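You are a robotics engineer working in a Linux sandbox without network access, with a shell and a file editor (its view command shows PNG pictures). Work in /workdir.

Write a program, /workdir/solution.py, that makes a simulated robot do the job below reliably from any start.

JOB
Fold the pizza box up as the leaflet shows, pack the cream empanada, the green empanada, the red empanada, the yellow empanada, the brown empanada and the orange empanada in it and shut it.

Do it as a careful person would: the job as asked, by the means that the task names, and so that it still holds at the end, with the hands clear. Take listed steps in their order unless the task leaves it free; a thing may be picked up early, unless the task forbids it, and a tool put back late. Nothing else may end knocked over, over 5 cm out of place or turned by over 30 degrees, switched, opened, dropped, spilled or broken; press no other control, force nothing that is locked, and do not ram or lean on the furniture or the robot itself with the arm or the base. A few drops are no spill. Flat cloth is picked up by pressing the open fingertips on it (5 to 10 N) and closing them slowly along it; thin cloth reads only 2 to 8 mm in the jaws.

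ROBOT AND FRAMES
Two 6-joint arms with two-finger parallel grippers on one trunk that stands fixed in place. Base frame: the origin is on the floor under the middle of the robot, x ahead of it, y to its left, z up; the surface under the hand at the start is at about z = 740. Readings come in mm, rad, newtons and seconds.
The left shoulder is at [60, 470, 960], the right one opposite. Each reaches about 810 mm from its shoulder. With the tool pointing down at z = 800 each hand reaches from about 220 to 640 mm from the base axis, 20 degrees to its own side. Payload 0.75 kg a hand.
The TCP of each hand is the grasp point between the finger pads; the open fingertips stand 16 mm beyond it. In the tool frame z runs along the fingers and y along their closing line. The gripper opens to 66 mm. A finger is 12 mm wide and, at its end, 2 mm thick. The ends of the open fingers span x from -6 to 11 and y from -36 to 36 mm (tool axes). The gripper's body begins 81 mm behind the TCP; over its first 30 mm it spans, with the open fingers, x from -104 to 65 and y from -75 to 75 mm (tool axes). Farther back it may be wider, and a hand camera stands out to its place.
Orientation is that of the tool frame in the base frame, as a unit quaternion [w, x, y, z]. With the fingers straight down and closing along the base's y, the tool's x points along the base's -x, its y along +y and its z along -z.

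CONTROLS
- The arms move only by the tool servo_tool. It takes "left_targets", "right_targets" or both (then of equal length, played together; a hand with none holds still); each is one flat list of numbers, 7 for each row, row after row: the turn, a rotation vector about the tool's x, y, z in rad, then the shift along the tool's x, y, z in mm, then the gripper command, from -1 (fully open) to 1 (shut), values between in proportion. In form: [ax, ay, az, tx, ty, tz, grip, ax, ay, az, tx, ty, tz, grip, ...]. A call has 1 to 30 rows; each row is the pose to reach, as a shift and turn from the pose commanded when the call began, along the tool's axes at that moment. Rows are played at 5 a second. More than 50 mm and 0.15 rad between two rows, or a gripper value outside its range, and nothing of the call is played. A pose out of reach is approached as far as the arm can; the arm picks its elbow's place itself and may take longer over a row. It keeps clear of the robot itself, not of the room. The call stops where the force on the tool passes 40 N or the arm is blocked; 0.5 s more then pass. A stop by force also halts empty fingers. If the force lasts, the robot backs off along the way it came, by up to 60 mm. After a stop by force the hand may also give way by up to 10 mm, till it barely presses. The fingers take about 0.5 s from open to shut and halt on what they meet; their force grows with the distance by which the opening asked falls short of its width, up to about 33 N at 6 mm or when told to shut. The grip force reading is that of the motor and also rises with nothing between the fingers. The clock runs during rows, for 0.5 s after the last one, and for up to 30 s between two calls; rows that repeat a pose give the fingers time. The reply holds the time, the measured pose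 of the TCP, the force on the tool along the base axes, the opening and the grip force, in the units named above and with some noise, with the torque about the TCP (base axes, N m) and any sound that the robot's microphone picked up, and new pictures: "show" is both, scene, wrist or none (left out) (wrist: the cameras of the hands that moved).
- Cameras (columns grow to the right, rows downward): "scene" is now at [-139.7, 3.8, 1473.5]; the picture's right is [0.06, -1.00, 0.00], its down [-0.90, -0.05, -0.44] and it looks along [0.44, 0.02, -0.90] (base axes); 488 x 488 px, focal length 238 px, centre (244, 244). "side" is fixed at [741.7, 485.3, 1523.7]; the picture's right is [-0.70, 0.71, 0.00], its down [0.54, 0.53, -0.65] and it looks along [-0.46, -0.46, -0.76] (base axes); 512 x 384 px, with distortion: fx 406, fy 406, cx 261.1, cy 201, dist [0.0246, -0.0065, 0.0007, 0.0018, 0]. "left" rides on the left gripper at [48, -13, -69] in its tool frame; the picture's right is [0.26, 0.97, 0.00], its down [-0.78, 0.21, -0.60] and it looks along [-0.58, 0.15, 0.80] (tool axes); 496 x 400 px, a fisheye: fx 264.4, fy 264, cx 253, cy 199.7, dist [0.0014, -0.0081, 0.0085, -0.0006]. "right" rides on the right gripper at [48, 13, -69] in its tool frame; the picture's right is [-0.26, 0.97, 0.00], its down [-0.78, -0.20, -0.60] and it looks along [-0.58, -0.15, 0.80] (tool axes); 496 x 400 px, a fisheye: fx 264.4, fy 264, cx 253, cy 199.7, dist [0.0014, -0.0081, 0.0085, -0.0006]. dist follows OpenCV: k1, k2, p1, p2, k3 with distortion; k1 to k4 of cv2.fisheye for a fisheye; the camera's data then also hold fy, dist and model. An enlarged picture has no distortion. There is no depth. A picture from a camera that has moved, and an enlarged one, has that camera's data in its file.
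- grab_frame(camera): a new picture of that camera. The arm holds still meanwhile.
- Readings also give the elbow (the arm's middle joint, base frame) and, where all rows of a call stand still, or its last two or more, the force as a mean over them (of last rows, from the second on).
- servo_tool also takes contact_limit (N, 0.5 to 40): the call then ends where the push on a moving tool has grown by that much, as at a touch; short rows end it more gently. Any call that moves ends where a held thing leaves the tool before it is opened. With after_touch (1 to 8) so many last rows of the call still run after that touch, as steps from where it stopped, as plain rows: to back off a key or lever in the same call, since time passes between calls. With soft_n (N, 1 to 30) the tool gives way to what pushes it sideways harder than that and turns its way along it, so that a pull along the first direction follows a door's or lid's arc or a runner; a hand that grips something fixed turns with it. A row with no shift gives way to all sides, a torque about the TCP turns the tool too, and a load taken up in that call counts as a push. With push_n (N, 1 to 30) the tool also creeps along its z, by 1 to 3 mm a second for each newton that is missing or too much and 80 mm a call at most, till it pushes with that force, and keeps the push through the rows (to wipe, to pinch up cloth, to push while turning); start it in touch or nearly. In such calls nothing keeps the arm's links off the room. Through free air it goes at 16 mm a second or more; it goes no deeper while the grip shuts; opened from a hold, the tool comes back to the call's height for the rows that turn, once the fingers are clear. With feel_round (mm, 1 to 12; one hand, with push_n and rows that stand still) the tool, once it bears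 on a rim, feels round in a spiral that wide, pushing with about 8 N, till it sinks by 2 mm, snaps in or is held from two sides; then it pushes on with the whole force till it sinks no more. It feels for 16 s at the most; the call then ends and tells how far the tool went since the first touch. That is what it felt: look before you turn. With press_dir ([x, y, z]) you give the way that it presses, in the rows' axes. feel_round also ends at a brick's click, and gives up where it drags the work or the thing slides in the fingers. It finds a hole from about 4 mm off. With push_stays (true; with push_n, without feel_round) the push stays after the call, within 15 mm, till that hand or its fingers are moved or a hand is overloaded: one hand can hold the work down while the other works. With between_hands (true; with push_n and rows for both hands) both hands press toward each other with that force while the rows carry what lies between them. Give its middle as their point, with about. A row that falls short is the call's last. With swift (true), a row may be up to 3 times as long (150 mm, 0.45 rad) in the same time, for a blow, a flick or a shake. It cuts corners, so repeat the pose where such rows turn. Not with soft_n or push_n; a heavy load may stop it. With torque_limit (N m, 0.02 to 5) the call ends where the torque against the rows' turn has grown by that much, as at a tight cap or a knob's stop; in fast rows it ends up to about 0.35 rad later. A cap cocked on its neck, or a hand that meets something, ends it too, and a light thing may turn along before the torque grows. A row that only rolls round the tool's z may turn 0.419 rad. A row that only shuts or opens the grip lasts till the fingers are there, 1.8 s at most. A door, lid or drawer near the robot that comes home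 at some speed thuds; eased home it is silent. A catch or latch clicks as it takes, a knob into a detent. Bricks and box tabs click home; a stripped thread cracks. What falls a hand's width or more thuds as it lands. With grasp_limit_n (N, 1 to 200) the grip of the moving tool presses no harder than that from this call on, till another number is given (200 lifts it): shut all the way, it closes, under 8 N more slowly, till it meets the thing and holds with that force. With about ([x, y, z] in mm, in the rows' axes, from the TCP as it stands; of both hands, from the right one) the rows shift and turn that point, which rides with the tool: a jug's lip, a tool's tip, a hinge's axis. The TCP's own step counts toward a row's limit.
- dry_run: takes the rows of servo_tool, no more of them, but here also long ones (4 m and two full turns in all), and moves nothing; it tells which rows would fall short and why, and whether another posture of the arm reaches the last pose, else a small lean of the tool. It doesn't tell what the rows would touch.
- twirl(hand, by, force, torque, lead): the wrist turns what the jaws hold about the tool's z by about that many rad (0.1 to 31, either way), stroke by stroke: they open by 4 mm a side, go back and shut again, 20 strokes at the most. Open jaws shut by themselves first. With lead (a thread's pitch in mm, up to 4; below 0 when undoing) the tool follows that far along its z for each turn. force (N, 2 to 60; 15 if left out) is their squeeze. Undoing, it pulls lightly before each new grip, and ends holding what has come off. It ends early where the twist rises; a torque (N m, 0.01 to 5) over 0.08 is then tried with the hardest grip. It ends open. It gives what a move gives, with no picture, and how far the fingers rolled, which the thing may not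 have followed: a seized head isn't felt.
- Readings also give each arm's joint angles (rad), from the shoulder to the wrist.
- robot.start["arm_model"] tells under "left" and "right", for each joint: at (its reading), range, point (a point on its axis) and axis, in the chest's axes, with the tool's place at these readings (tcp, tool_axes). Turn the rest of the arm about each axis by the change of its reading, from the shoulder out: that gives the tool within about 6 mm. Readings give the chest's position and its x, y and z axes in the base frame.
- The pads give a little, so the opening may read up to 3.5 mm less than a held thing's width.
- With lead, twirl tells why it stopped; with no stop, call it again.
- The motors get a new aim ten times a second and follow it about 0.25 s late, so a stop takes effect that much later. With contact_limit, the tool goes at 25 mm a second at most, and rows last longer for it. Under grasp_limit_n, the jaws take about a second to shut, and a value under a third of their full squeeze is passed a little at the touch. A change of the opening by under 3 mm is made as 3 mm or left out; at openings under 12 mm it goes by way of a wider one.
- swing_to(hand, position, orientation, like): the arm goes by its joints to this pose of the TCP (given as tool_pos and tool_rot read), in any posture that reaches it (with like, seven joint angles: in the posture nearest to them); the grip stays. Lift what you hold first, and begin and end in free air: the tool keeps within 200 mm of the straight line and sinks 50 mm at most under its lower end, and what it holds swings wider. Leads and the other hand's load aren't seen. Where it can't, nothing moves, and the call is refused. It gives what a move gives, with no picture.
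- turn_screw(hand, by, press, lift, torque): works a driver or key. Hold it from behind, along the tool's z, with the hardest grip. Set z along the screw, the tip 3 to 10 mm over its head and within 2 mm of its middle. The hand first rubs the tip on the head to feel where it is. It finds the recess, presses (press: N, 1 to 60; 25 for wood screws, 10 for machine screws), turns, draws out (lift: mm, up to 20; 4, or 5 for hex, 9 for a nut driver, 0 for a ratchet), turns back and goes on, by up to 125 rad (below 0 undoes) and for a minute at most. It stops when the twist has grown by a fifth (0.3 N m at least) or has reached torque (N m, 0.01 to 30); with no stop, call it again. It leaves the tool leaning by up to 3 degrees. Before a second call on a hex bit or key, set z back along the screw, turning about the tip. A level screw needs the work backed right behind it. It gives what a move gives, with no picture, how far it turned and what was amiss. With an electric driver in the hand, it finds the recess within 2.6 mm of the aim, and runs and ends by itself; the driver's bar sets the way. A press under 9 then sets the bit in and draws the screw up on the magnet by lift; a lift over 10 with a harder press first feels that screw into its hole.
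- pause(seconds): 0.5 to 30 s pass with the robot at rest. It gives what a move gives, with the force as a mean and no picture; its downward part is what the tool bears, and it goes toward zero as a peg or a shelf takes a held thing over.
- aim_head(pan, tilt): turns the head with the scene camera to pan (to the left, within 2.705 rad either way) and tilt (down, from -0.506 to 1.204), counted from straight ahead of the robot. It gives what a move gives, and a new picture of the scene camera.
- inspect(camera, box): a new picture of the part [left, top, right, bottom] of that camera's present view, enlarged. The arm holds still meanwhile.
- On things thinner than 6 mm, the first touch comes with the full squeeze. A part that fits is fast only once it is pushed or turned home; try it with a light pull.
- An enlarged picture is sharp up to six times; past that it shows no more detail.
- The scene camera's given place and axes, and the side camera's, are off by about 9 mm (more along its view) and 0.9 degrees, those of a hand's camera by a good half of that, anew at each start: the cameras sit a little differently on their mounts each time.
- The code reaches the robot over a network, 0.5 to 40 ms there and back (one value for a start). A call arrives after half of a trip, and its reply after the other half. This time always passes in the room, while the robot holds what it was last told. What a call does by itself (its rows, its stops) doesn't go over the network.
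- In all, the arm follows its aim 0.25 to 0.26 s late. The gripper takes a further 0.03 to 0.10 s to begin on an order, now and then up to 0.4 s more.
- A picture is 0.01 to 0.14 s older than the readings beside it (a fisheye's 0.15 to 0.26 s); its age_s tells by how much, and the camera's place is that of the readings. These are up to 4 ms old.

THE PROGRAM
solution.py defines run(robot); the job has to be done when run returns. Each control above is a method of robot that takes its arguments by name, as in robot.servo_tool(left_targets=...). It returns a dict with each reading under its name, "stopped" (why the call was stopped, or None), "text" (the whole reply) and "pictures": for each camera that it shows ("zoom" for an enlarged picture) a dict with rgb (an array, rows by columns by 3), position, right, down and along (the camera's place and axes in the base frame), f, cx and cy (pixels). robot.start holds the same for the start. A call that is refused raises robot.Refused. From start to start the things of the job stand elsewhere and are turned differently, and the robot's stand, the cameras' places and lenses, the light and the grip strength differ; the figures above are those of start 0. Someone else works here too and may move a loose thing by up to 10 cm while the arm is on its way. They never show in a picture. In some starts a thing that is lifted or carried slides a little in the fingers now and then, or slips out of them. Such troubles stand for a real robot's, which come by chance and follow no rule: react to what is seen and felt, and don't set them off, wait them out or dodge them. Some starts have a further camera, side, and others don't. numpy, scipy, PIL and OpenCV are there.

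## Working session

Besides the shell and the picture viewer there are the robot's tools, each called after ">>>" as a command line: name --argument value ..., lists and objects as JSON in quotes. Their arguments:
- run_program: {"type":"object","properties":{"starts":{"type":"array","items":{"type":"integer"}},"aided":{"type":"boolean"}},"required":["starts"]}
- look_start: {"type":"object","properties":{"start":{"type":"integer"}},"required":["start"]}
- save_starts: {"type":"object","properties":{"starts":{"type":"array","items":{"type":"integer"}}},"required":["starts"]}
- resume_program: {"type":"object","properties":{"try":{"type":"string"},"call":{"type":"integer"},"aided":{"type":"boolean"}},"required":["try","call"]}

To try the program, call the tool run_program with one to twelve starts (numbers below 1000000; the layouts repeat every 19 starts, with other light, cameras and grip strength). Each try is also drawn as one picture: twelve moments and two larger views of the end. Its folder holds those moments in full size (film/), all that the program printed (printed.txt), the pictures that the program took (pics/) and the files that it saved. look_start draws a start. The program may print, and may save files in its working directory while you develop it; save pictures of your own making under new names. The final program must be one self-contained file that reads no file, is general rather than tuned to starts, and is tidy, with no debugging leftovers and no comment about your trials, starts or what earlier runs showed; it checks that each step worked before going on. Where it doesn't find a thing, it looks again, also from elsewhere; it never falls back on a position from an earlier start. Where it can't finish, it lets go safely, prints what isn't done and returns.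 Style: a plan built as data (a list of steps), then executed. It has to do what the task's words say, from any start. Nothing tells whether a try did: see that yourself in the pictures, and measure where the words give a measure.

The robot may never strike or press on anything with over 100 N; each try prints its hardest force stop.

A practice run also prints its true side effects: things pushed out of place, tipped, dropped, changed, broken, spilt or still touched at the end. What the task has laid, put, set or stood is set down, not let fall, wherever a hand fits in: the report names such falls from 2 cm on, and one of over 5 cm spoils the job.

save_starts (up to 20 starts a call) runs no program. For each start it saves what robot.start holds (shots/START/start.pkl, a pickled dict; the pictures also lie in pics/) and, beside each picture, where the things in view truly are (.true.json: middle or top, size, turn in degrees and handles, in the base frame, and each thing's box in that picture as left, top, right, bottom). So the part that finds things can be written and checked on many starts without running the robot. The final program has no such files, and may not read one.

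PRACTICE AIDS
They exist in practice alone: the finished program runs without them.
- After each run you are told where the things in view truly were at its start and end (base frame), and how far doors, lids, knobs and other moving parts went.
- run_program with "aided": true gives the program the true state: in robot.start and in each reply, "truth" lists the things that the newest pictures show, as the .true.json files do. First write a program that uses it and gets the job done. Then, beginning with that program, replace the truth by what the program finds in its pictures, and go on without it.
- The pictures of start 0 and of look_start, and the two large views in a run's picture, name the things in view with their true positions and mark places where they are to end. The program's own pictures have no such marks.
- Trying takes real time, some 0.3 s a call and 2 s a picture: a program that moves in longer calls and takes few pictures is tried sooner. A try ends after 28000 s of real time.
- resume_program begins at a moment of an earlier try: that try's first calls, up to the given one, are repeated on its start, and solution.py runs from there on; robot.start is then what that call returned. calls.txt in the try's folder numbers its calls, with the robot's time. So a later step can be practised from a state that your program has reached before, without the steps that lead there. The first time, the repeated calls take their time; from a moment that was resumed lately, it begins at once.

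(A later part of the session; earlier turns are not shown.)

```bash
cd /workdir; wc -l src/*.py dev/hooks.py; cat dev/x0.py; cat dev/mk.sh; cat src/f_pack.py
```

```text
   345 src/a_arm.py
   279 src/b_see.py
   296 src/c_box.py
   299 src/d_fold.py
   461 src/e_lock.py
   263 src/f_pack.py
    80 src/g_plan.py
   133 dev/hooks.py
  2156 total
LIMIT=7000; TRACE=('shut',)
#!/bin/sh
cd /workdir; cat src/[a-y]_*.py dev/hooks.py "$@" > solution.py; python3 -m py_compile solution.py


# ---------------------------------------------------------------- packing

SLOTS = dict(zip(COLOURS, [vec(u, v, 0) for u, v in ((51, -49), (-51, -49), (0, -49), (51, 42), (0, 42), (-51, 42))]))
HAND_OVER = SLOTS['orange']
SOFT_GRIP, CARRY, NUDGE = 5.5, 70, 38
# the hand's lean along the empanada, its cant toward the crimp, its skew and its cant in the box, the plainest first
HOLDS = sorted(itertools.product((0, 10, 20, 30, 42), (0, 7), (0, 14, -14, 25, -25), (0, 8, -8)), key=lambda hold: np.abs(hold) @ (1, 2, 1, .8))
PLAIN_HOLDS = [hold for hold in HOLDS if hold[0] + 2 * hold[1] + abs(hold[2]) < 57]


def around(place, reach):
    return place + grid(*[np.arange(-reach, reach + 1, 4)] * 2, 0).reshape(-1, 3)


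def find_all(box):
    whole = box.head.whole()
    middle = np.median([spot(whole, name, vec(470, 100), 250)[1] for name in COLOURS], 0)
    view = box.head.zoom(middle, 220)
    return {name: spot(view, name, middle, 150)[1] for name in COLOURS}


def touch_sheet(arm, place, R):
    """Sets the shut fingertips down on the sheet; returns where they rest."""
    arm.travel(ROOM.pose(place + Z * 110, R, 0))
    arm.go(ROOM.pose(place + Z * 25, R, 0), free=True)
    return arm.touch(ROOM.pose(place + Z * 6, R, 0), 35).tip()


def free_blank(box):
    """If the sheet lies on the blank's end, the left hand holds it between the empanadas while the right one draws the blank out."""
    def covered():
        return -box.table.room(np.array([box.site.world((u, 207, 0)) for u in range(-96, 97, 12)]), True).min()
    arm, depth = box.rig.left, covered()
    if depth > 0:
        empanadas = np.array(list(find_all(box).values()))
        place = max(around(empanadas.mean(0), 44), key=lambda at: min(norm(empanadas - at).min(), 44) + box.site.local(at)[1] / 10)
        R = rx(-12) @ DOWN
        arm.bear(ROOM.pose(touch_sheet(arm, place, R), R, 0, force=-5 * Z))
        drag(box, box.site.world((0, -depth - 35, 0))[:2], 30)
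        arm.go(ROOM.pose(place + Z * 110, R, 0), free=True)
        box.search()
        box.table = Table(box.head.whole(), box.site.origin)
        if covered() > 0:
            raise Stuck('the sheet still lies on the blank')


def nudge_sheet(box):
    """If the sheet keeps the box at the end of the left arm's reach, the right hand pushes it a little way by its rim."""
    arm = box.rig.right
    if box.table.room(grid((330, 380, 430), [-135], 0)).min() > 0:
        return
    box.empanadas = box.empanadas or find_all(box)
    home = np.mean(list(box.empanadas.values()), 0)
    rim = next(at for at in vec(*home[:2], TABLE) - np.outer(range(0, 400, 3), Y) if box.table.room(at[None]) > 0)
    site = box.site_for(arm).sub(box.site.local(rim), -bearing(box.site.axes[:, 0]))
    push = -8
    for _ in range(3):
        moved = norm(np.mean(list(find_all(box).values()), 0) - home)
        log('nudge', rim, push, moved)  # DEV
        if moved < NUDGE - 9:
            push += NUDGE - moved
            arm.travel(site.pose((0, -16, 110), DOWN, 0))
            arm.go(site.pose((0, -16, 25), DOWN, 0), free=True)
            z = site.local(arm.touch(site.pose((0, -16, 10), DOWN, 0)).tip())[2]
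            arm.go(*(site.pose((0, v, z), DOWN, 0, force=(0, 4, -3)) for v in (-16, push)), site.pose((0, push - 8, z + 20), DOWN, 0), step=4)
            arm.park()
    box.empanadas, box.table = {}, Table(box.head.whole(), box.site.origin)


def find_sheet(box, near):
    """The middle of the dark grey sheet."""
    for arm in box.rig.arms:
        arm.park()
    view, places = box.head.whole(), near + grid(*[np.arange(-240, 241, 4)] * 2, 0)
    grey = ((view.sample(view.tones, places) @ (1, 0, 1) < -.58) & (places[..., 0] > 265)).astype(np.uint8)
    for kind, size in ((cv2.MORPH_OPEN, 3), (cv2.MORPH_CLOSE, 7), (cv2.MORPH_OPEN, 3)):
        grey = cv2.morphologyEx(grey, kind, disc(size))
    for outline in cv2.findContours(grey, cv2.RETR_EXTERNAL, cv2.CHAIN_APPROX_SIMPLE)[0]:
        (column, row), size, _ = cv2.minAreaRect(outline * 4)
        if 170 < min(size) and max(size) < 310:
            return places[0, 0] + (row, column, 0)
    raise Stuck('the sheet is not to be seen')


def slide_sheet(box, middle, by):
    """The left hand presses on a free place near the sheet's middle and slides it."""
    arm, empanadas = box.rig.left, np.array(list(box.empanadas.values()))
    place = max(around(middle, 44), key=lambda at: min(norm(empanadas - at).min(), 60) - norm(at - middle) / 10)
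    R = rz(bearing(place - arm.points[0])) @ ry(-22) @ DOWN
    start = touch_sheet(arm, place, R)
    arm.go(*(ROOM.pose(at, R, 0, force=(unit(by) * .45 - Z) * 14) for at in (start, start + by)), ROOM.pose(start + by, R, 0), step=8)
    arm.go(ROOM.pose(start + by + Z * 110, R, 0), step=20, free=True)


def fetch_sheet(box, place):
    """Draws the sheet toward the left shoulder till this place on it is in easy reach."""
    middle = find_sheet(box, np.mean([place, *box.vacant], 0))
    toward = (box.rig.left.points[0] - place) * (1, 1, 0)
    by = unit(toward) * np.clip(norm(toward) - 600, 30, 100)
    box.sheet_places += [middle, middle + by]
    slide_sheet(box, middle, by)
    box.empanadas, box.vacant = {name: at + by * on_sheet(box, at) for name, at in box.empanadas.items()}, [at + by for at in box.vacant]


def return_sheet(box):
    """Slides a sheet that was drawn nearer back to where it lay."""
    for tries_left in (2, 1, 0) if box.sheet_places else ():
        middle = find_sheet(box, (box.sheet_places[0] + box.sheet_places[-1]) / 2)
        log('sheet', middle, box.sheet_places, RIG.truth.get('baking sheet', {}).get('centre'), RIG.truth.get('baking sheet', {}).get('yaw'))  # DEV
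        if norm(box.sheet_places[0] - middle) < 22:
            return
        if not tries_left:
            raise Stuck('the sheet does not slide back')
        slide_sheet(box, middle, box.sheet_places[0] - middle)


def on_sheet(box, place):
    return bool(box.site.local(place)[1] > FRONT[1])


def find(box, colour):
    """Where an empanada lies, the way of its straight edge and the fingers' room beside it, as the scene camera shows it."""
    for arm in box.rig.arms:
        arm.park()
    box.empanadas = box.empanadas or find_all(box)
    near = box.empanadas[colour]
    for within, least in ((24, .28), (130, .35), (300, .36)):
        view = box.head.zoom(near, max(within + 60, 200))
        score, place, way = spot(view, colour, near, within)
        log('find', colour, within, '%.2f' % score, place, way, nearest(place))  # DEV
        if score > least:
            box.empanadas[colour] = place
            return place, way, finger_room(box, view, colour, way)
    raise Stuck(f'the {colour} empanada is not to be seen')


def finger_room(box, view, colour, way):
    """How far to either side of an empanada's middle the fingertips best come down, clear of it and of its neighbours."""
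    place, reach = box.empanadas[colour], np.arange(23, 32)
    others = [spot(view, name, at, 20)[1:] for name, at in box.empanadas.items() if name != colour and norm(at - place) < 110]
    sides = []
    for e in (-1, 1):
        tips = place + grid((-9, 0, 9), e * reach, 0) @ rz(way).T
        sides.append(e * reach[np.min([reach - 17, *(-half_moon(tips - at, its).max(0) for at, its in others)], 0).argmax()])
    return sides


def plan_carry(box, place, way, slot, holds, turned=90):
    """The hand, its posture and its turns at the empanada, halfway and at the slot that make the easiest carry; None if there is none."""
    for least, (lean, cant, skew, cant_there) in itertools.product((.14, .06), holds):
        choices = []
        for arm, flip, flop in itertools.product(box.rig.arms, (0, 180), (0, 180)):
            at_slot = rz(turned + flop) @ rx(cant_there) @ ry(-min(lean, 30)) @ DOWN
            start = ROOM.pose(place, rz(way + skew) @ rx(-cant) @ rz(flip) @ ry(-lean) @ DOWN, OPEN)
            end = box.site.pose(slot, at_slot, OPEN)
            if start.clears_platform() and end.clears_platform():
                ease, posture = arm.ease([start, *(start.blend(end, t).moved(Z * CARRY) for t in (0, .33, .67, 1)), end])
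                merit = min(ease, .4 - norm(logr(start.R.T @ end.R)) / 50)
                choices.append((merit, arm, posture, start.R, start.blend(end, .5).R, at_slot, slot))
        if choices and max(map(first, choices)) > least:
            return max(choices, key=first)[1:]
    return None


def plans(box, colour, place, way):
    """Carries to the empanada's slot, to the last slot for the other hand to go on from, and to a free place on the sheet near the right arm."""
    for holds, slot in itertools.product((PLAIN_HOLDS, HOLDS), (SLOTS[colour], HAND_OVER)):
        if slot is SLOTS[colour] or on_sheet(box, place):
            yield plan_carry(box, place, way, slot, holds)
    shoulder = box.site.local(box.rig.right.points[0])
    slot = min((box.site.local(at) * (1, 1, 0) + Z for at in [place, *box.vacant]), key=lambda at: norm(at - shoulder))
    yield plan_carry(box, place, way, slot, HOLDS, bearing(slot - shoulder))


class Carry:
    """One hand takes an empanada with a light grip and sets it down at another place."""

    def __init__(self, box, colour, plan):
        self.box, self.colour, self.grasp = box, colour, None
        self.arm, self.posture, self.at_pick, self.halfway, self.at_slot, self.slot = plan

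    def pick_up(self, way, sides):
        """Finds the empanada with the hand's own camera, feels for the surface beside it and lifts it."""
        box, arm, R = self.box, self.arm, self.at_pick
        place, w, behind = box.empanadas[self.colour], sides[1] - sides[0], -45 * R[:, 2] * (1, 1, 0)
        arm.travel(ROOM.pose(place + behind + Z * 110, R, OPEN), self.posture)
        site = Site(arm.error[:3], tilt=expr(arm.error[3:]))
        for _ in range(3):
            arm.go(site.pose(place + behind + Z * (50 if on_sheet(box, place) else 64), R, OPEN), free=True)
            view, tip, expected = arm.view(), arm.now().tip(), place
            view.R, view.p = site.tilt.T @ view.R, site.local(tip + (view.p - tip) @ site.tilt)
            score, place, seen = spot(view, self.colour, place, 26, range(way - 20, way + 21, 5))
            log('near', self.colour, arm.name, '%.2f' % score, place, seen, nearest(place), 'lean %.0f' % np.degrees(np.arccos(min(-R[2, 2], 1))), self.slot)  # DEV
            if score < .2:
                raise Stuck(f'the {self.colour} empanada is not where it was')
            if norm(place - expected) < 13:
                break
        R, place = rz((seen - way) / 2) @ R, place + rz(way) @ Y * np.mean(sides)
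        arm.go(*(site.pose(place + Z * z, R, w) for z in (48, 22, 4)), step=12, free=True)
        rest = arm.touch(site.pose(place, R, w), 15)
        rise = min(site.local(rest.tip(finger))[2] for finger in (1, -1)) - TABLE - 5
        length = rz(way) @ X
        rest = rest.moved(length * np.clip(rise * (view.p - place) @ length / (view.p - place)[2], -8, 8) + Z * (2 - 12 * abs(R[2, 1])))
        self.grasp = Pose(rest.p, rest.R, 36, jaw=0)
        arm.go(rest, rows=2)
        arm.go(self.grasp, self.grasp, rows=5, jaw_step=OPEN, grasp_limit_n=SOFT_GRIP)
        log('   grasp', site.local(arm.now().tip()), 'w%.1f g%.1f' % (arm.now().w, arm.grip()))  # DEV
        self.move(self.grasp.moved(Z * CARRY), step=14)

    def move(self, *way, **options):
        """Carries the empanada on, or back to where it lay if the arm is stopped."""
        arm = self.arm
        stopped = arm.now().w > 20 and arm.go(*way, slips=0, **options)
        lost = arm.now().w < 20 or 'held thing' in self.box.rig.last['text']
        if stopped and not lost:
            above = self.grasp.moved(Z * CARRY)
            arm.go(arm.goal.moved(Z * (above.p - arm.goal.p)), above, self.grasp, step=12, slips=0)
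        self.box.empanadas[self.colour] = vec(*arm.now().tip()[:2], TABLE + 10)
        if stopped or lost:
            self.box.fallen.add(self.colour)
            raise Stuck(f'the {self.colour} empanada ' + ('has slipped' if lost else 'cannot be carried that way'))

    def over_slot(self, z, w=0):
        return self.box.site_for(self.arm).pose(self.slot + Z * z, self.at_slot, w or 36, jaw=w)

    def set_down(self):
        box, arm = self.box, self.arm
        self.move(Pose((arm.goal.p + self.over_slot(CARRY).p) / 2, self.halfway, 36, jaw=0), self.over_slot(CARRY), step=24, free=True)
        if not box.look(arm, (8, 8, 3, 1, 1, 1), .4) and box.track(spread=(50, 50, .5, .2, .2, 6)):
            self.move(self.over_slot(CARRY), step=24, free=True)
            box.look(arm, (8, 8, 3, 1, 1, 1), .4)
        self.move(self.over_slot(CARRY - 15), self.over_slot(25), step=14, free=True)
        self.move(self.over_slot(5), step=7)
        log('   set', box.site_for(arm).local(arm.now().tip()), 'w%.1f g%.1f' % (arm.now().w, arm.grip()), arm.force())  # DEV
        arm.go(*(self.over_slot(z, arm.now().w + 11) for z in (5, 30, 110)), rows=3, free=True)
        box.fallen.discard(self.colour)


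def pack(box, colour):
    for _ in range(5):
        place, way, sides = find(box, colour)
        box.search()
        if norm((box.site.local(place) - SLOTS[colour])[:2]) < 16 and colour not in box.fallen:
            return
        plan = next(filter(None, plans(box, colour, place, way)), None)
        if plan:
            carry = Carry(box, colour, plan)
            carry.pick_up(way, sides)
            box.vacant += [place] * on_sheet(box, place)
            carry.set_down()
        elif on_sheet(box, place) and len(box.sheet_places) < 4:
            fetch_sheet(box, place)
        else:
            raise Stuck(f'the {colour} empanada is out of reach')
    raise Stuck(f'the {colour} empanada does not stay in its place')


def count(box):
    """Packs again whatever has not stayed in the box."""
    for colour in COLOURS:
        pack(box, colour)
```

```bash
cd /workdir; cat dev/rec.py; cat dev/hooks.py; cat src/g_plan.py; ls runs | tail -15
```

```text
"""offline access to recorded fits and measures"""
exec(open('/workdir/dev/off2.py').read())
import json,os,sys
from PIL import Image,ImageDraw
def records(run):
    f=open(run+'/recs.pkl','rb')
    while True:
        try: yield pickle.load(f)
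        except Exception: return
@functools.lru_cache(None)
def files(run):
    allp=sorted(glob.glob(f'{run}/pics/*.png'),key=lambda f:int(os.path.basename(f).split('_')[0]))
    return dict(zip(open(run+'/pics.txt').read().split()[::-1],allp[::-1]))
def camera(run,name):
    f=files(run)[name]; cam=json.load(open(f[:-4]+'.json')); cam['rgb']=np.array(Image.open(f).convert('RGB')); cam['file']=name; return cam
def view_of(run,rec):
    v=View(camera(run,rec[0])); v.p,v.R=rec[1],rec[2]; return v
def sketch_of(run,rec,without=()): return Sketch(view_of(run,rec),*rec[3:6],without)
def overlay(k,text='',S=480):
    im=Image.fromarray(k.view.rgb); z=S/im.width; im=im.resize((S,int(im.height*z))); d=ImageDraw.Draw(im)
    at=k.view.pixels(k.points); r=k.read(at,1.2)
    for (u,v),q in zip(at*z,r): d.ellipse((u-1.3,v-1.3,u+1.3,v+1.3),fill=(0,255,0) if q>.4 else (255,0,0))
    d.text((3,3),text,fill=(255,0,255)); return im
def montage(ims,cols=3):
    w,h=max(i.width for i in ims),max(i.height for i in ims); M=Image.new('RGB',(cols*w,h*((len(ims)+cols-1)//cols)))
    for i,im in enumerate(ims): M.paste(im,(i%cols*w,i//cols*h))
    M.save('/workdir/tmp/m.png')
def R_(name): return sorted(glob.glob('/workdir/runs/%s*'%name))[-1]
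def _back(v):
    if isinstance(v, tuple) and len(v) == 3 and isinstance(v[0], str) and v[0] == '#':
        o = object.__new__(globals()[v[1]]); vars(o).update(_back(v[2])); return o
    if isinstance(v, (list, tuple)): return type(v)(_back(x) for x in v)
    if isinstance(v, dict): return {k: _back(x) for k, x in v.items()}
    return v
def load(name,n):
    f=min(glob.glob(R_(name)+'/state_*.pkl'),key=lambda f:abs(int(f.split('_')[-1][:-4])-n)); box.head=object.__new__(Head)
    for o,p in zip((rig,rig.left,rig.right,box,box.head),pickle.load(open(f,'rb'))): vars(o).update(_back(p))
    return int(f.split('_')[-1][:-4])

# ---- development hooks
import pickle, os, time, sys, traceback
np.set_printoptions(precision=1, suppress=True, linewidth=220)
TRUE = {'far side': 'left side', 'near side': 'right side', 'far wing': 'left lid wing', 'near wing': 'right lid wing', 'flap': 'lid flap', 'front': 'front wall', 'top': 'wall top', 'inner': 'inner wall', 'back': 'back wall', 'lid': 'lid',
        'far front ear': 'left front ear', 'near front ear': 'right front ear', 'far back ear': 'left back ear', 'near back ear': 'right back ear'}
LOG, T0, TRACE, FALLBACK, LIMIT, RIG, BOX, TROUBLES = open('log.txt', 'w'), time.time(), (), False, 5000, None, None, []
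_print = print
def log(*a):
    if a[0] == 'TROUBLE': TROUBLES.append('%s:%s' % (STEP, str(a[1])[:40]))
    _print(RIG and RIG.n, *a, file=LOG, flush=True)
def print(*a): log(*a); _print(str(a[0])[:90])
class Enough(BaseException): pass
def short(k): return ''.join(w[0] for w in k.split()) if ' ' in k else k
_init, _call = Rig.__init__, Rig.call
def _note(s, r):
    s.n += 1
    if s.n:
        for l in r['text'].split('\n'):
            if not l.startswith(('time:', 'left_', 'right_', 'chest', 'head pan', 'right joints allow', 'left joints allow', 'stops so far', 'a new picture')) and 'right_tool_pos' in r and l.strip(): log('   !', l[:150])
    for t in r.get('truth') or []: s.truth[t['name']] = dict(t, n=s.n)
    if r.get('truth'): s.things = r['truth']
    for k, p in (r.get('pictures') or {}).items(): p['file'] = '%03d_%s' % (s.n, k); s.n and _print(p['file'], file=open('pics.txt', 'a'))
    return r
def _rig_init(s, robot):
    global RIG
    if 'arm_model' not in robot.start: robot.start['arm_model'] = pickle.load(open('/workdir/shots/0/start.pkl', 'rb'))['arm_model']
    RIG = s; s.n = -1; s.truth = {}; s.things = []; _note(s, robot.start); _init(s, robot)
Rig.__init__ = _rig_init
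def _timed_call(s, tool, **k):
    if time.time() - T0 > LIMIT: raise Enough('time')
    try: return _note(s, _call(s, tool, **k))
    except s.robot.Refused as e: s.n += 1; log('   ! refused', tool, str(e)[:200]); raise
Rig.call = _timed_call
def truesite():
    b = RIG.truth['pizza box']; return Site(vec(*b['centre'][:2], 743), rz(b['yaw'] - 180))
def trueangle(name, age=3):
    t = RIG.truth.get('pizza box ' + TRUE[name])
    if t and t['n'] >= RIG.n - age: return t['now']
    t = RIG.truth.get('pizza box lid')
    if name == 'back' and t and t['n'] >= RIG.n - age:
        c = truesite().local(vec(*t['centre'])) - FRONT
        return min(np.arange(-4, 100, 1.), key=lambda b: norm(on_panel({'back': b, 'lid': t['now']}, 'lid', -256.5, -1.5) - c[1:]))
def brief(keys=TRUE, age=3):
    b = RIG.truth.get('pizza box')
    if b is None: return ''
    out = '[%d %d %d t%d%s]' % (*b['centre'][:2], b['yaw'] % 360 - 180, b['tilt'], '' if b['n'] >= RIG.n - age else "'")
    for k in keys:
        a, t = trueangle(k, age), RIG.truth.get('pizza box ' + TRUE[k])
        if a is not None and abs(a) > 2: out += ' %s=%.0f' % (short(k), a)
        elif a is None and t and abs(t['now']) > 2: out += " %s=%.0f'" % (short(k), t['now'])
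    return out
def nearest(p):
    es = [t for t in RIG.things if t['name'] == 'empanada']
    if not es: return ''
    t = min(es, key=lambda t: norm(vec(*t['centre']) - p)); return 'true-%s yaw %.0f tilt %.0f' % (vec(*t['centre']) - p, t['yaw'] % 360, t['tilt'])
def _rec(k): return (k.view.camera['file'], k.view.p, k.view.R, k.c, k.B, k.angles)
_fit, _measure, _track, _look, _go, _arrange = Box.fit, Box.measure, Box.track, Box.look, Arm.go, arrange
RECS = open('recs.pkl', 'wb')
def fit(s, view, c, B, pivot, spread, count, **g):
    k = s.lastfit = _fit(s, view, c, B, pivot, spread, count, **g)
    pickle.dump(('fit', RIG.n, _rec(k), (c, B, pivot, spread, count), dict(s.angles), dict(s.doubts), RIG.truth.get('pizza box'), {n: trueangle(n) for n in TRUE if n != 'back'}), RECS); return k
def measure(s, *ks, **o):
    d = dict(s.doubts); _measure(s, *ks, **o); T = {n: trueangle(n, 0 if 'shut' in STEP else 3) for n in d}
    if d:
        pickle.dump(('measure', RIG.n, [_rec(k) for k in ks], d, T, dict(s.angles)), RECS); RECS.flush()
        log('   measure', *['%s %.0f/%s' % (short(n), s.angles[n], '?' if T[n] is None else '%.0f%s' % (T[n], ' BAD' * int(abs(T[n] - s.angles[n]) > 7 and n not in ('top', 'inner')))) for n in d])
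    for n in d:
        if FALLBACK and T[n] is not None and abs(T[n] - s.angles[n]) > 7 and n not in ('top', 'inner'): s.angles[n] = T[n]
def track(s, *a, **k):
    r = _track(s, *a, **k); e = ''
    if RIG.truth.get('pizza box', {}).get('n') == RIG.n: e = '%s %.1f' % ((s.site.origin - truesite().origin)[:2], bearing((truesite().axes.T @ s.site.axes)[:, 0]))
    log('   track %.2f' % s.lastfit.match(), 'WEAK' * (not r), np.round(s.site.origin[:2]), '%.0f' % bearing(s.site.axes[:, 0]), 'err', e); return r
def look(s, arm, *a, **k):
    r = _look(s, arm, *a, **k); log('   look', arm.name, '%.2f' % s.lastfit.match(), 'WEAK' * (not r), arm.error[:3], np.degrees(arm.error[3:])); return r
def go(s, *a, **k):
    r = _go(s, *a, **k); f = sys._getframe(1); name = f.f_code.co_name
    if any(t in STEP for t in TRACE) and ARRANGED and name not in ('travel', 'touch'):
        RIG.call('inspect', camera='scene', box=TRACEBOX); site = BOX.site_for(s).sub(FRONT)
        keys = [k for k in TRUE if k in STEP or k == STEP.split()[2] + ' side'] if 'ear in' in STEP else ('front', 'top', 'inner', 'far front ear', 'near front ear', 'far side', 'near side') if 'front wall' in STEP or 'inner' in STEP else ('top', 'back', 'lid', 'flap', 'far wing', 'near wing')
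        log('      >', name, s.name[0], np.round(site.local(s.now().tip(getattr(f.f_locals.get('self'), 'inner', 1 if s.name == 'left' or 'front wall' not in STEP else -1)))), 'w%.0f g%.0f F%s' % (s.now().w, s.grip(), np.round(s.force())) + ' q%.1f' % s.joints()[4] * int(s.joints()[4] < .3), brief(keys, 0), 'STOP' * bool(r))
    return r
def arrange(box, needs):
    global ARRANGED
    ARRANGED = False; _arrange(box, needs); ARRANGED = True; _box(box)
    here = vec(*box.site.origin[:2], bearing(box.site.axes[:, 0]))[None]; _dump(box); log('arranged', here[0], 'strain %.1f crowd %.1f' % (strain(box, here, needs[0])[0], crowding(box, here)[0]))
def _box(box):
    global TRACEBOX
    u = View(box.head.picture, box.head.shift, box.head.Q).pixels(box.site.world((0, 70, 30) if 'front wall' in STEP else (0, -60, 60))); h = 42 if 'front wall' in STEP else 70; TRACEBOX = [int(v) for v in (*u - h, *u + h)]
Box.fit, Box.measure, Box.track, Box.look, Arm.go = fit, measure, track, look, go
def _plain(v):
    if isinstance(v, (Pose, Site, Table)): return ('#', type(v).__name__, {k: _plain(x) for k, x in vars(v).items()})
    if isinstance(v, (list, tuple)): return type(v)(_plain(x) for x in v)
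    if isinstance(v, dict): return {k: _plain(x) for k, x in v.items()}
    return v
def _back(v):
    if isinstance(v, tuple) and len(v) == 3 and isinstance(v[0], str) and v[0] == '#':
        o = object.__new__(globals()[v[1]]); vars(o).update(_back(v[2])); return o
    if isinstance(v, (list, tuple)): return type(v)(_back(x) for x in v)
    if isinstance(v, dict): return {k: _back(x) for k, x in v.items()}
    return v
STEP, ARRANGED, RESUME, TRACEBOX = '', True, None, None
def begin(box, step, attempt):
    global STEP, BOX, ARRANGED
    STEP, BOX, ARRANGED = step.name, box, True; _box(box); _dump(box)
    log('STEP', step.name, attempt or '', 'sim %.0f real %.0f' % (RIG.last['time'], time.time() - T0), brief(age=9999))
def _dump(box):
    pickle.dump([_plain({k: v for k, v in vars(o).items() if k not in ('rig', 'head', 'lastfit', 'robot', 'arms', 'left', 'right', 'last')}) for o in (RIG, RIG.left, RIG.right, box, box.head)], open(f'state_{RIG.n}.pkl', 'wb'))
_box_init = Box.__init__
def _box_start(s, rig):
    if not RESUME: return _box_init(s, rig)
    s.rig, s.head = rig, object.__new__(Head); s.head.rig = rig; s.sheet_places = []; s.fallen = set()
    for o, p in zip((rig, rig.left, rig.right, s, s.head), pickle.load(open('/workdir/runs/%s/state_%d.pkl' % RESUME, 'rb'))): vars(o).update(_back(p))
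Box.__init__ = _box_start
def finish(box):
    box.head.zoom(box.site.world((0, -30, 30)), 200); log('END sim %.0f real %.0f' % (RIG.last['time'], time.time() - T0), brief())
def only(*keys): PLAN[:] = [s for k in keys for s in PLAN if k in s.name]
def between(a, b=None):
    names = [s.name for s in PLAN]; i = lambda k: next(j for j, n in enumerate(names) if k in n); PLAN[:] = PLAN[i(a):b and i(b) + 1]
def setup(robot): pass
def once():
    act = PLAN[-1].act
    def just_once(box, *a):
        try: act(box, *a)
        except Stuck as e: log('TROUBLE', e); finish(box); raise Enough('once')
    PLAN[-1] = PLAN[-1]._replace(act=just_once); PLAN.append(Step('the end now', None, lambda box: None))
_run = run
def run(robot):
    setup(robot)
    try: _run(robot)
    except Enough as e: log('ENOUGH', e); _print('enough at', STEP)
    except Exception: log(traceback.format_exc()); _print('CRASH', traceback.format_exc()[-70:].strip())
    _print(len(TROUBLES), 'troubles')


# ---------------------------------------------------------------- the plan

Step = collections.namedtuple('Step', 'name need act arguments', defaults=[()])


def side_steps(side, end, beyond, nearest):
    """The long crease is too stiff to start from flat, so the side is first lifted by a raised ear."""
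    ear, corner, edge = (vec(*FLAPS[f'{side} {part}'][2]) for part in (f'{end} ear', 'corner', 'side'))
    out = np.sign(edge) * (1, 0)
    need = Need([corner + beyond * out, edge + beyond * out], clear=[(-out[0] * u, v) for u, v in ((120, 215), (135, 160), (147, -200), (147, -340))],
                firm=[corner + 9 * out, edge + 9 * out, ear * (1, 1.07)], nearest=nearest)
    return [Step(f'lift the {side} {end} ear', need, fold, (f'{side} {end} ear', 12)),
            Step(f'start the {side} side', need, fold, (f'{side} corner', 9)),
            Step(f'raise the {side} side', need, fold, (f'{side} side', 82, 165))]


def wing_steps(side, e, wrist):
    flat = Need([(e * 180, v) for v in (-315, -275)], clear=[(-e * 128, v) for v in (100, -100, -350)], firm=[(e * 100, -295)],
                nearest=350 + 110 * e)
    return [Step(f'bend the {side} wing up', Need([(e * 160, -310), wrist]), bend, (f'{side} wing', 28, 112)),
            Step(f'fold the {side} wing in', flat, fold, (f'{side} wing', 87, 180))]


PLAN = [
    Step('find the blank', None, survey),
    Step('draw the blank clear of the sheet', None, free_blank),
    Step('make room beside the sheet', None, nudge_sheet),
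    *side_steps('far', 'back', 9, 440),
    *side_steps('near', 'front', 19, 240),
    Step('turn the near front ear in', Need([(-148, 65)], nearest=270), turn_in, (Ear, 'near front ear', 62)),
    Step('turn the near back ear in', Need([(-148, -65)], nearest=290), turn_in, (Ear, 'near back ear', 56)),
    Step('turn the far back ear in', Need([(148, -65)]), turn_in, (Ear, 'far back ear', 56)),
    Step('turn the far front ear in', Need([(148, 65)]), turn_in, (Ear, 'far front ear', 62)),
    Step('crease the inner wall', Need([(-20, 218), (20, 218), (140, -30)], [(-20, 205), (20, 205), (0, 170)]), crease_inner),
    Step('fold the inner wall up', Need([(-20, 218), (20, 218)]), fold, ('inner', 62, 135)),
    Step('raise the front wall', Need([(70, 10), (-70, 10)], [(-20, 195), (20, 195), (0, 150)]), raise_front),
    Step('roll the front wall over', Need([(130, 70), (-70, 0)], AT_FRONT, firm=[(-72, 105), (-72, 0)]), roll_over),
    Step('tuck the far back ear in', Need([(135, -86), (-50, -86)]), turn_in, (Tuck, 'far back ear', 84)),
    Step('tuck the near back ear in', Need([(-110, -86), (70, -86)]), turn_in, (Tuck, 'near back ear', 84)),
    Step('bend the back wall up', Need([(-60, -140), (70, -140), (-100, -330)], AT_FRONT + [(-10, 10)]), tip_tray),
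    Step('raise the back wall', None, raise_back),
    *wing_steps('far', 1, (215, -465)),
    *wing_steps('near', -1, (-190, -400)),
    Step('fold the flap in', Need([*AT_LID, (0, -490)]), bend, ('flap', 46, 118)),
    Step('slide the box to the sheet', Need([(-90, -60), (-90, 60), (70, -60), *AT_LID], AT_FRONT + [(0, -44)], stretch=.25), Box.search),
    *(Step(f'pack the {colour} empanada', None, pack, (colour,)) for colour in COLOURS),
    Step('count the empanadas', None, count),
    Step('shut the lid', None, shut),
    Step('slide the sheet back', None, return_sheet),
]
TRIES = 4


def run(robot):
    rig = Rig(robot)
    box = Box(rig)
    for number, step in enumerate(PLAN):
        for attempt in range(TRIES):
            try:
                begin(box, step, attempt)  # DEV
                if attempt and box.table:
                    box.search()
                if step.need:
                    arrange(box, [later.need for later in PLAN[number:] if later.need])
                step.act(box, *step.arguments)
                break
            except (Stuck, robot.Refused) as trouble:
                reason = trouble
                log('TROUBLE', trouble)  # DEV
                for arm in rig.arms[::-1]:
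                    arm.withdraw()
        else:
            print(f'Stopped, because {reason}. Not done: ' + '; '.join(step.name for step in PLAN[number:]) + '.')
            break
    for arm in rig.arms:
        with contextlib.suppress(Stuck, robot.Refused):
            arm.park()
    finish(box)  # DEV
157_start110
158_start110
159_start117
160_start133
160_start134
160_start135
160_start136
160_start137
160_start139
160_start142
160_start143
160_start146
160_start147
160_start148
160_start150
```

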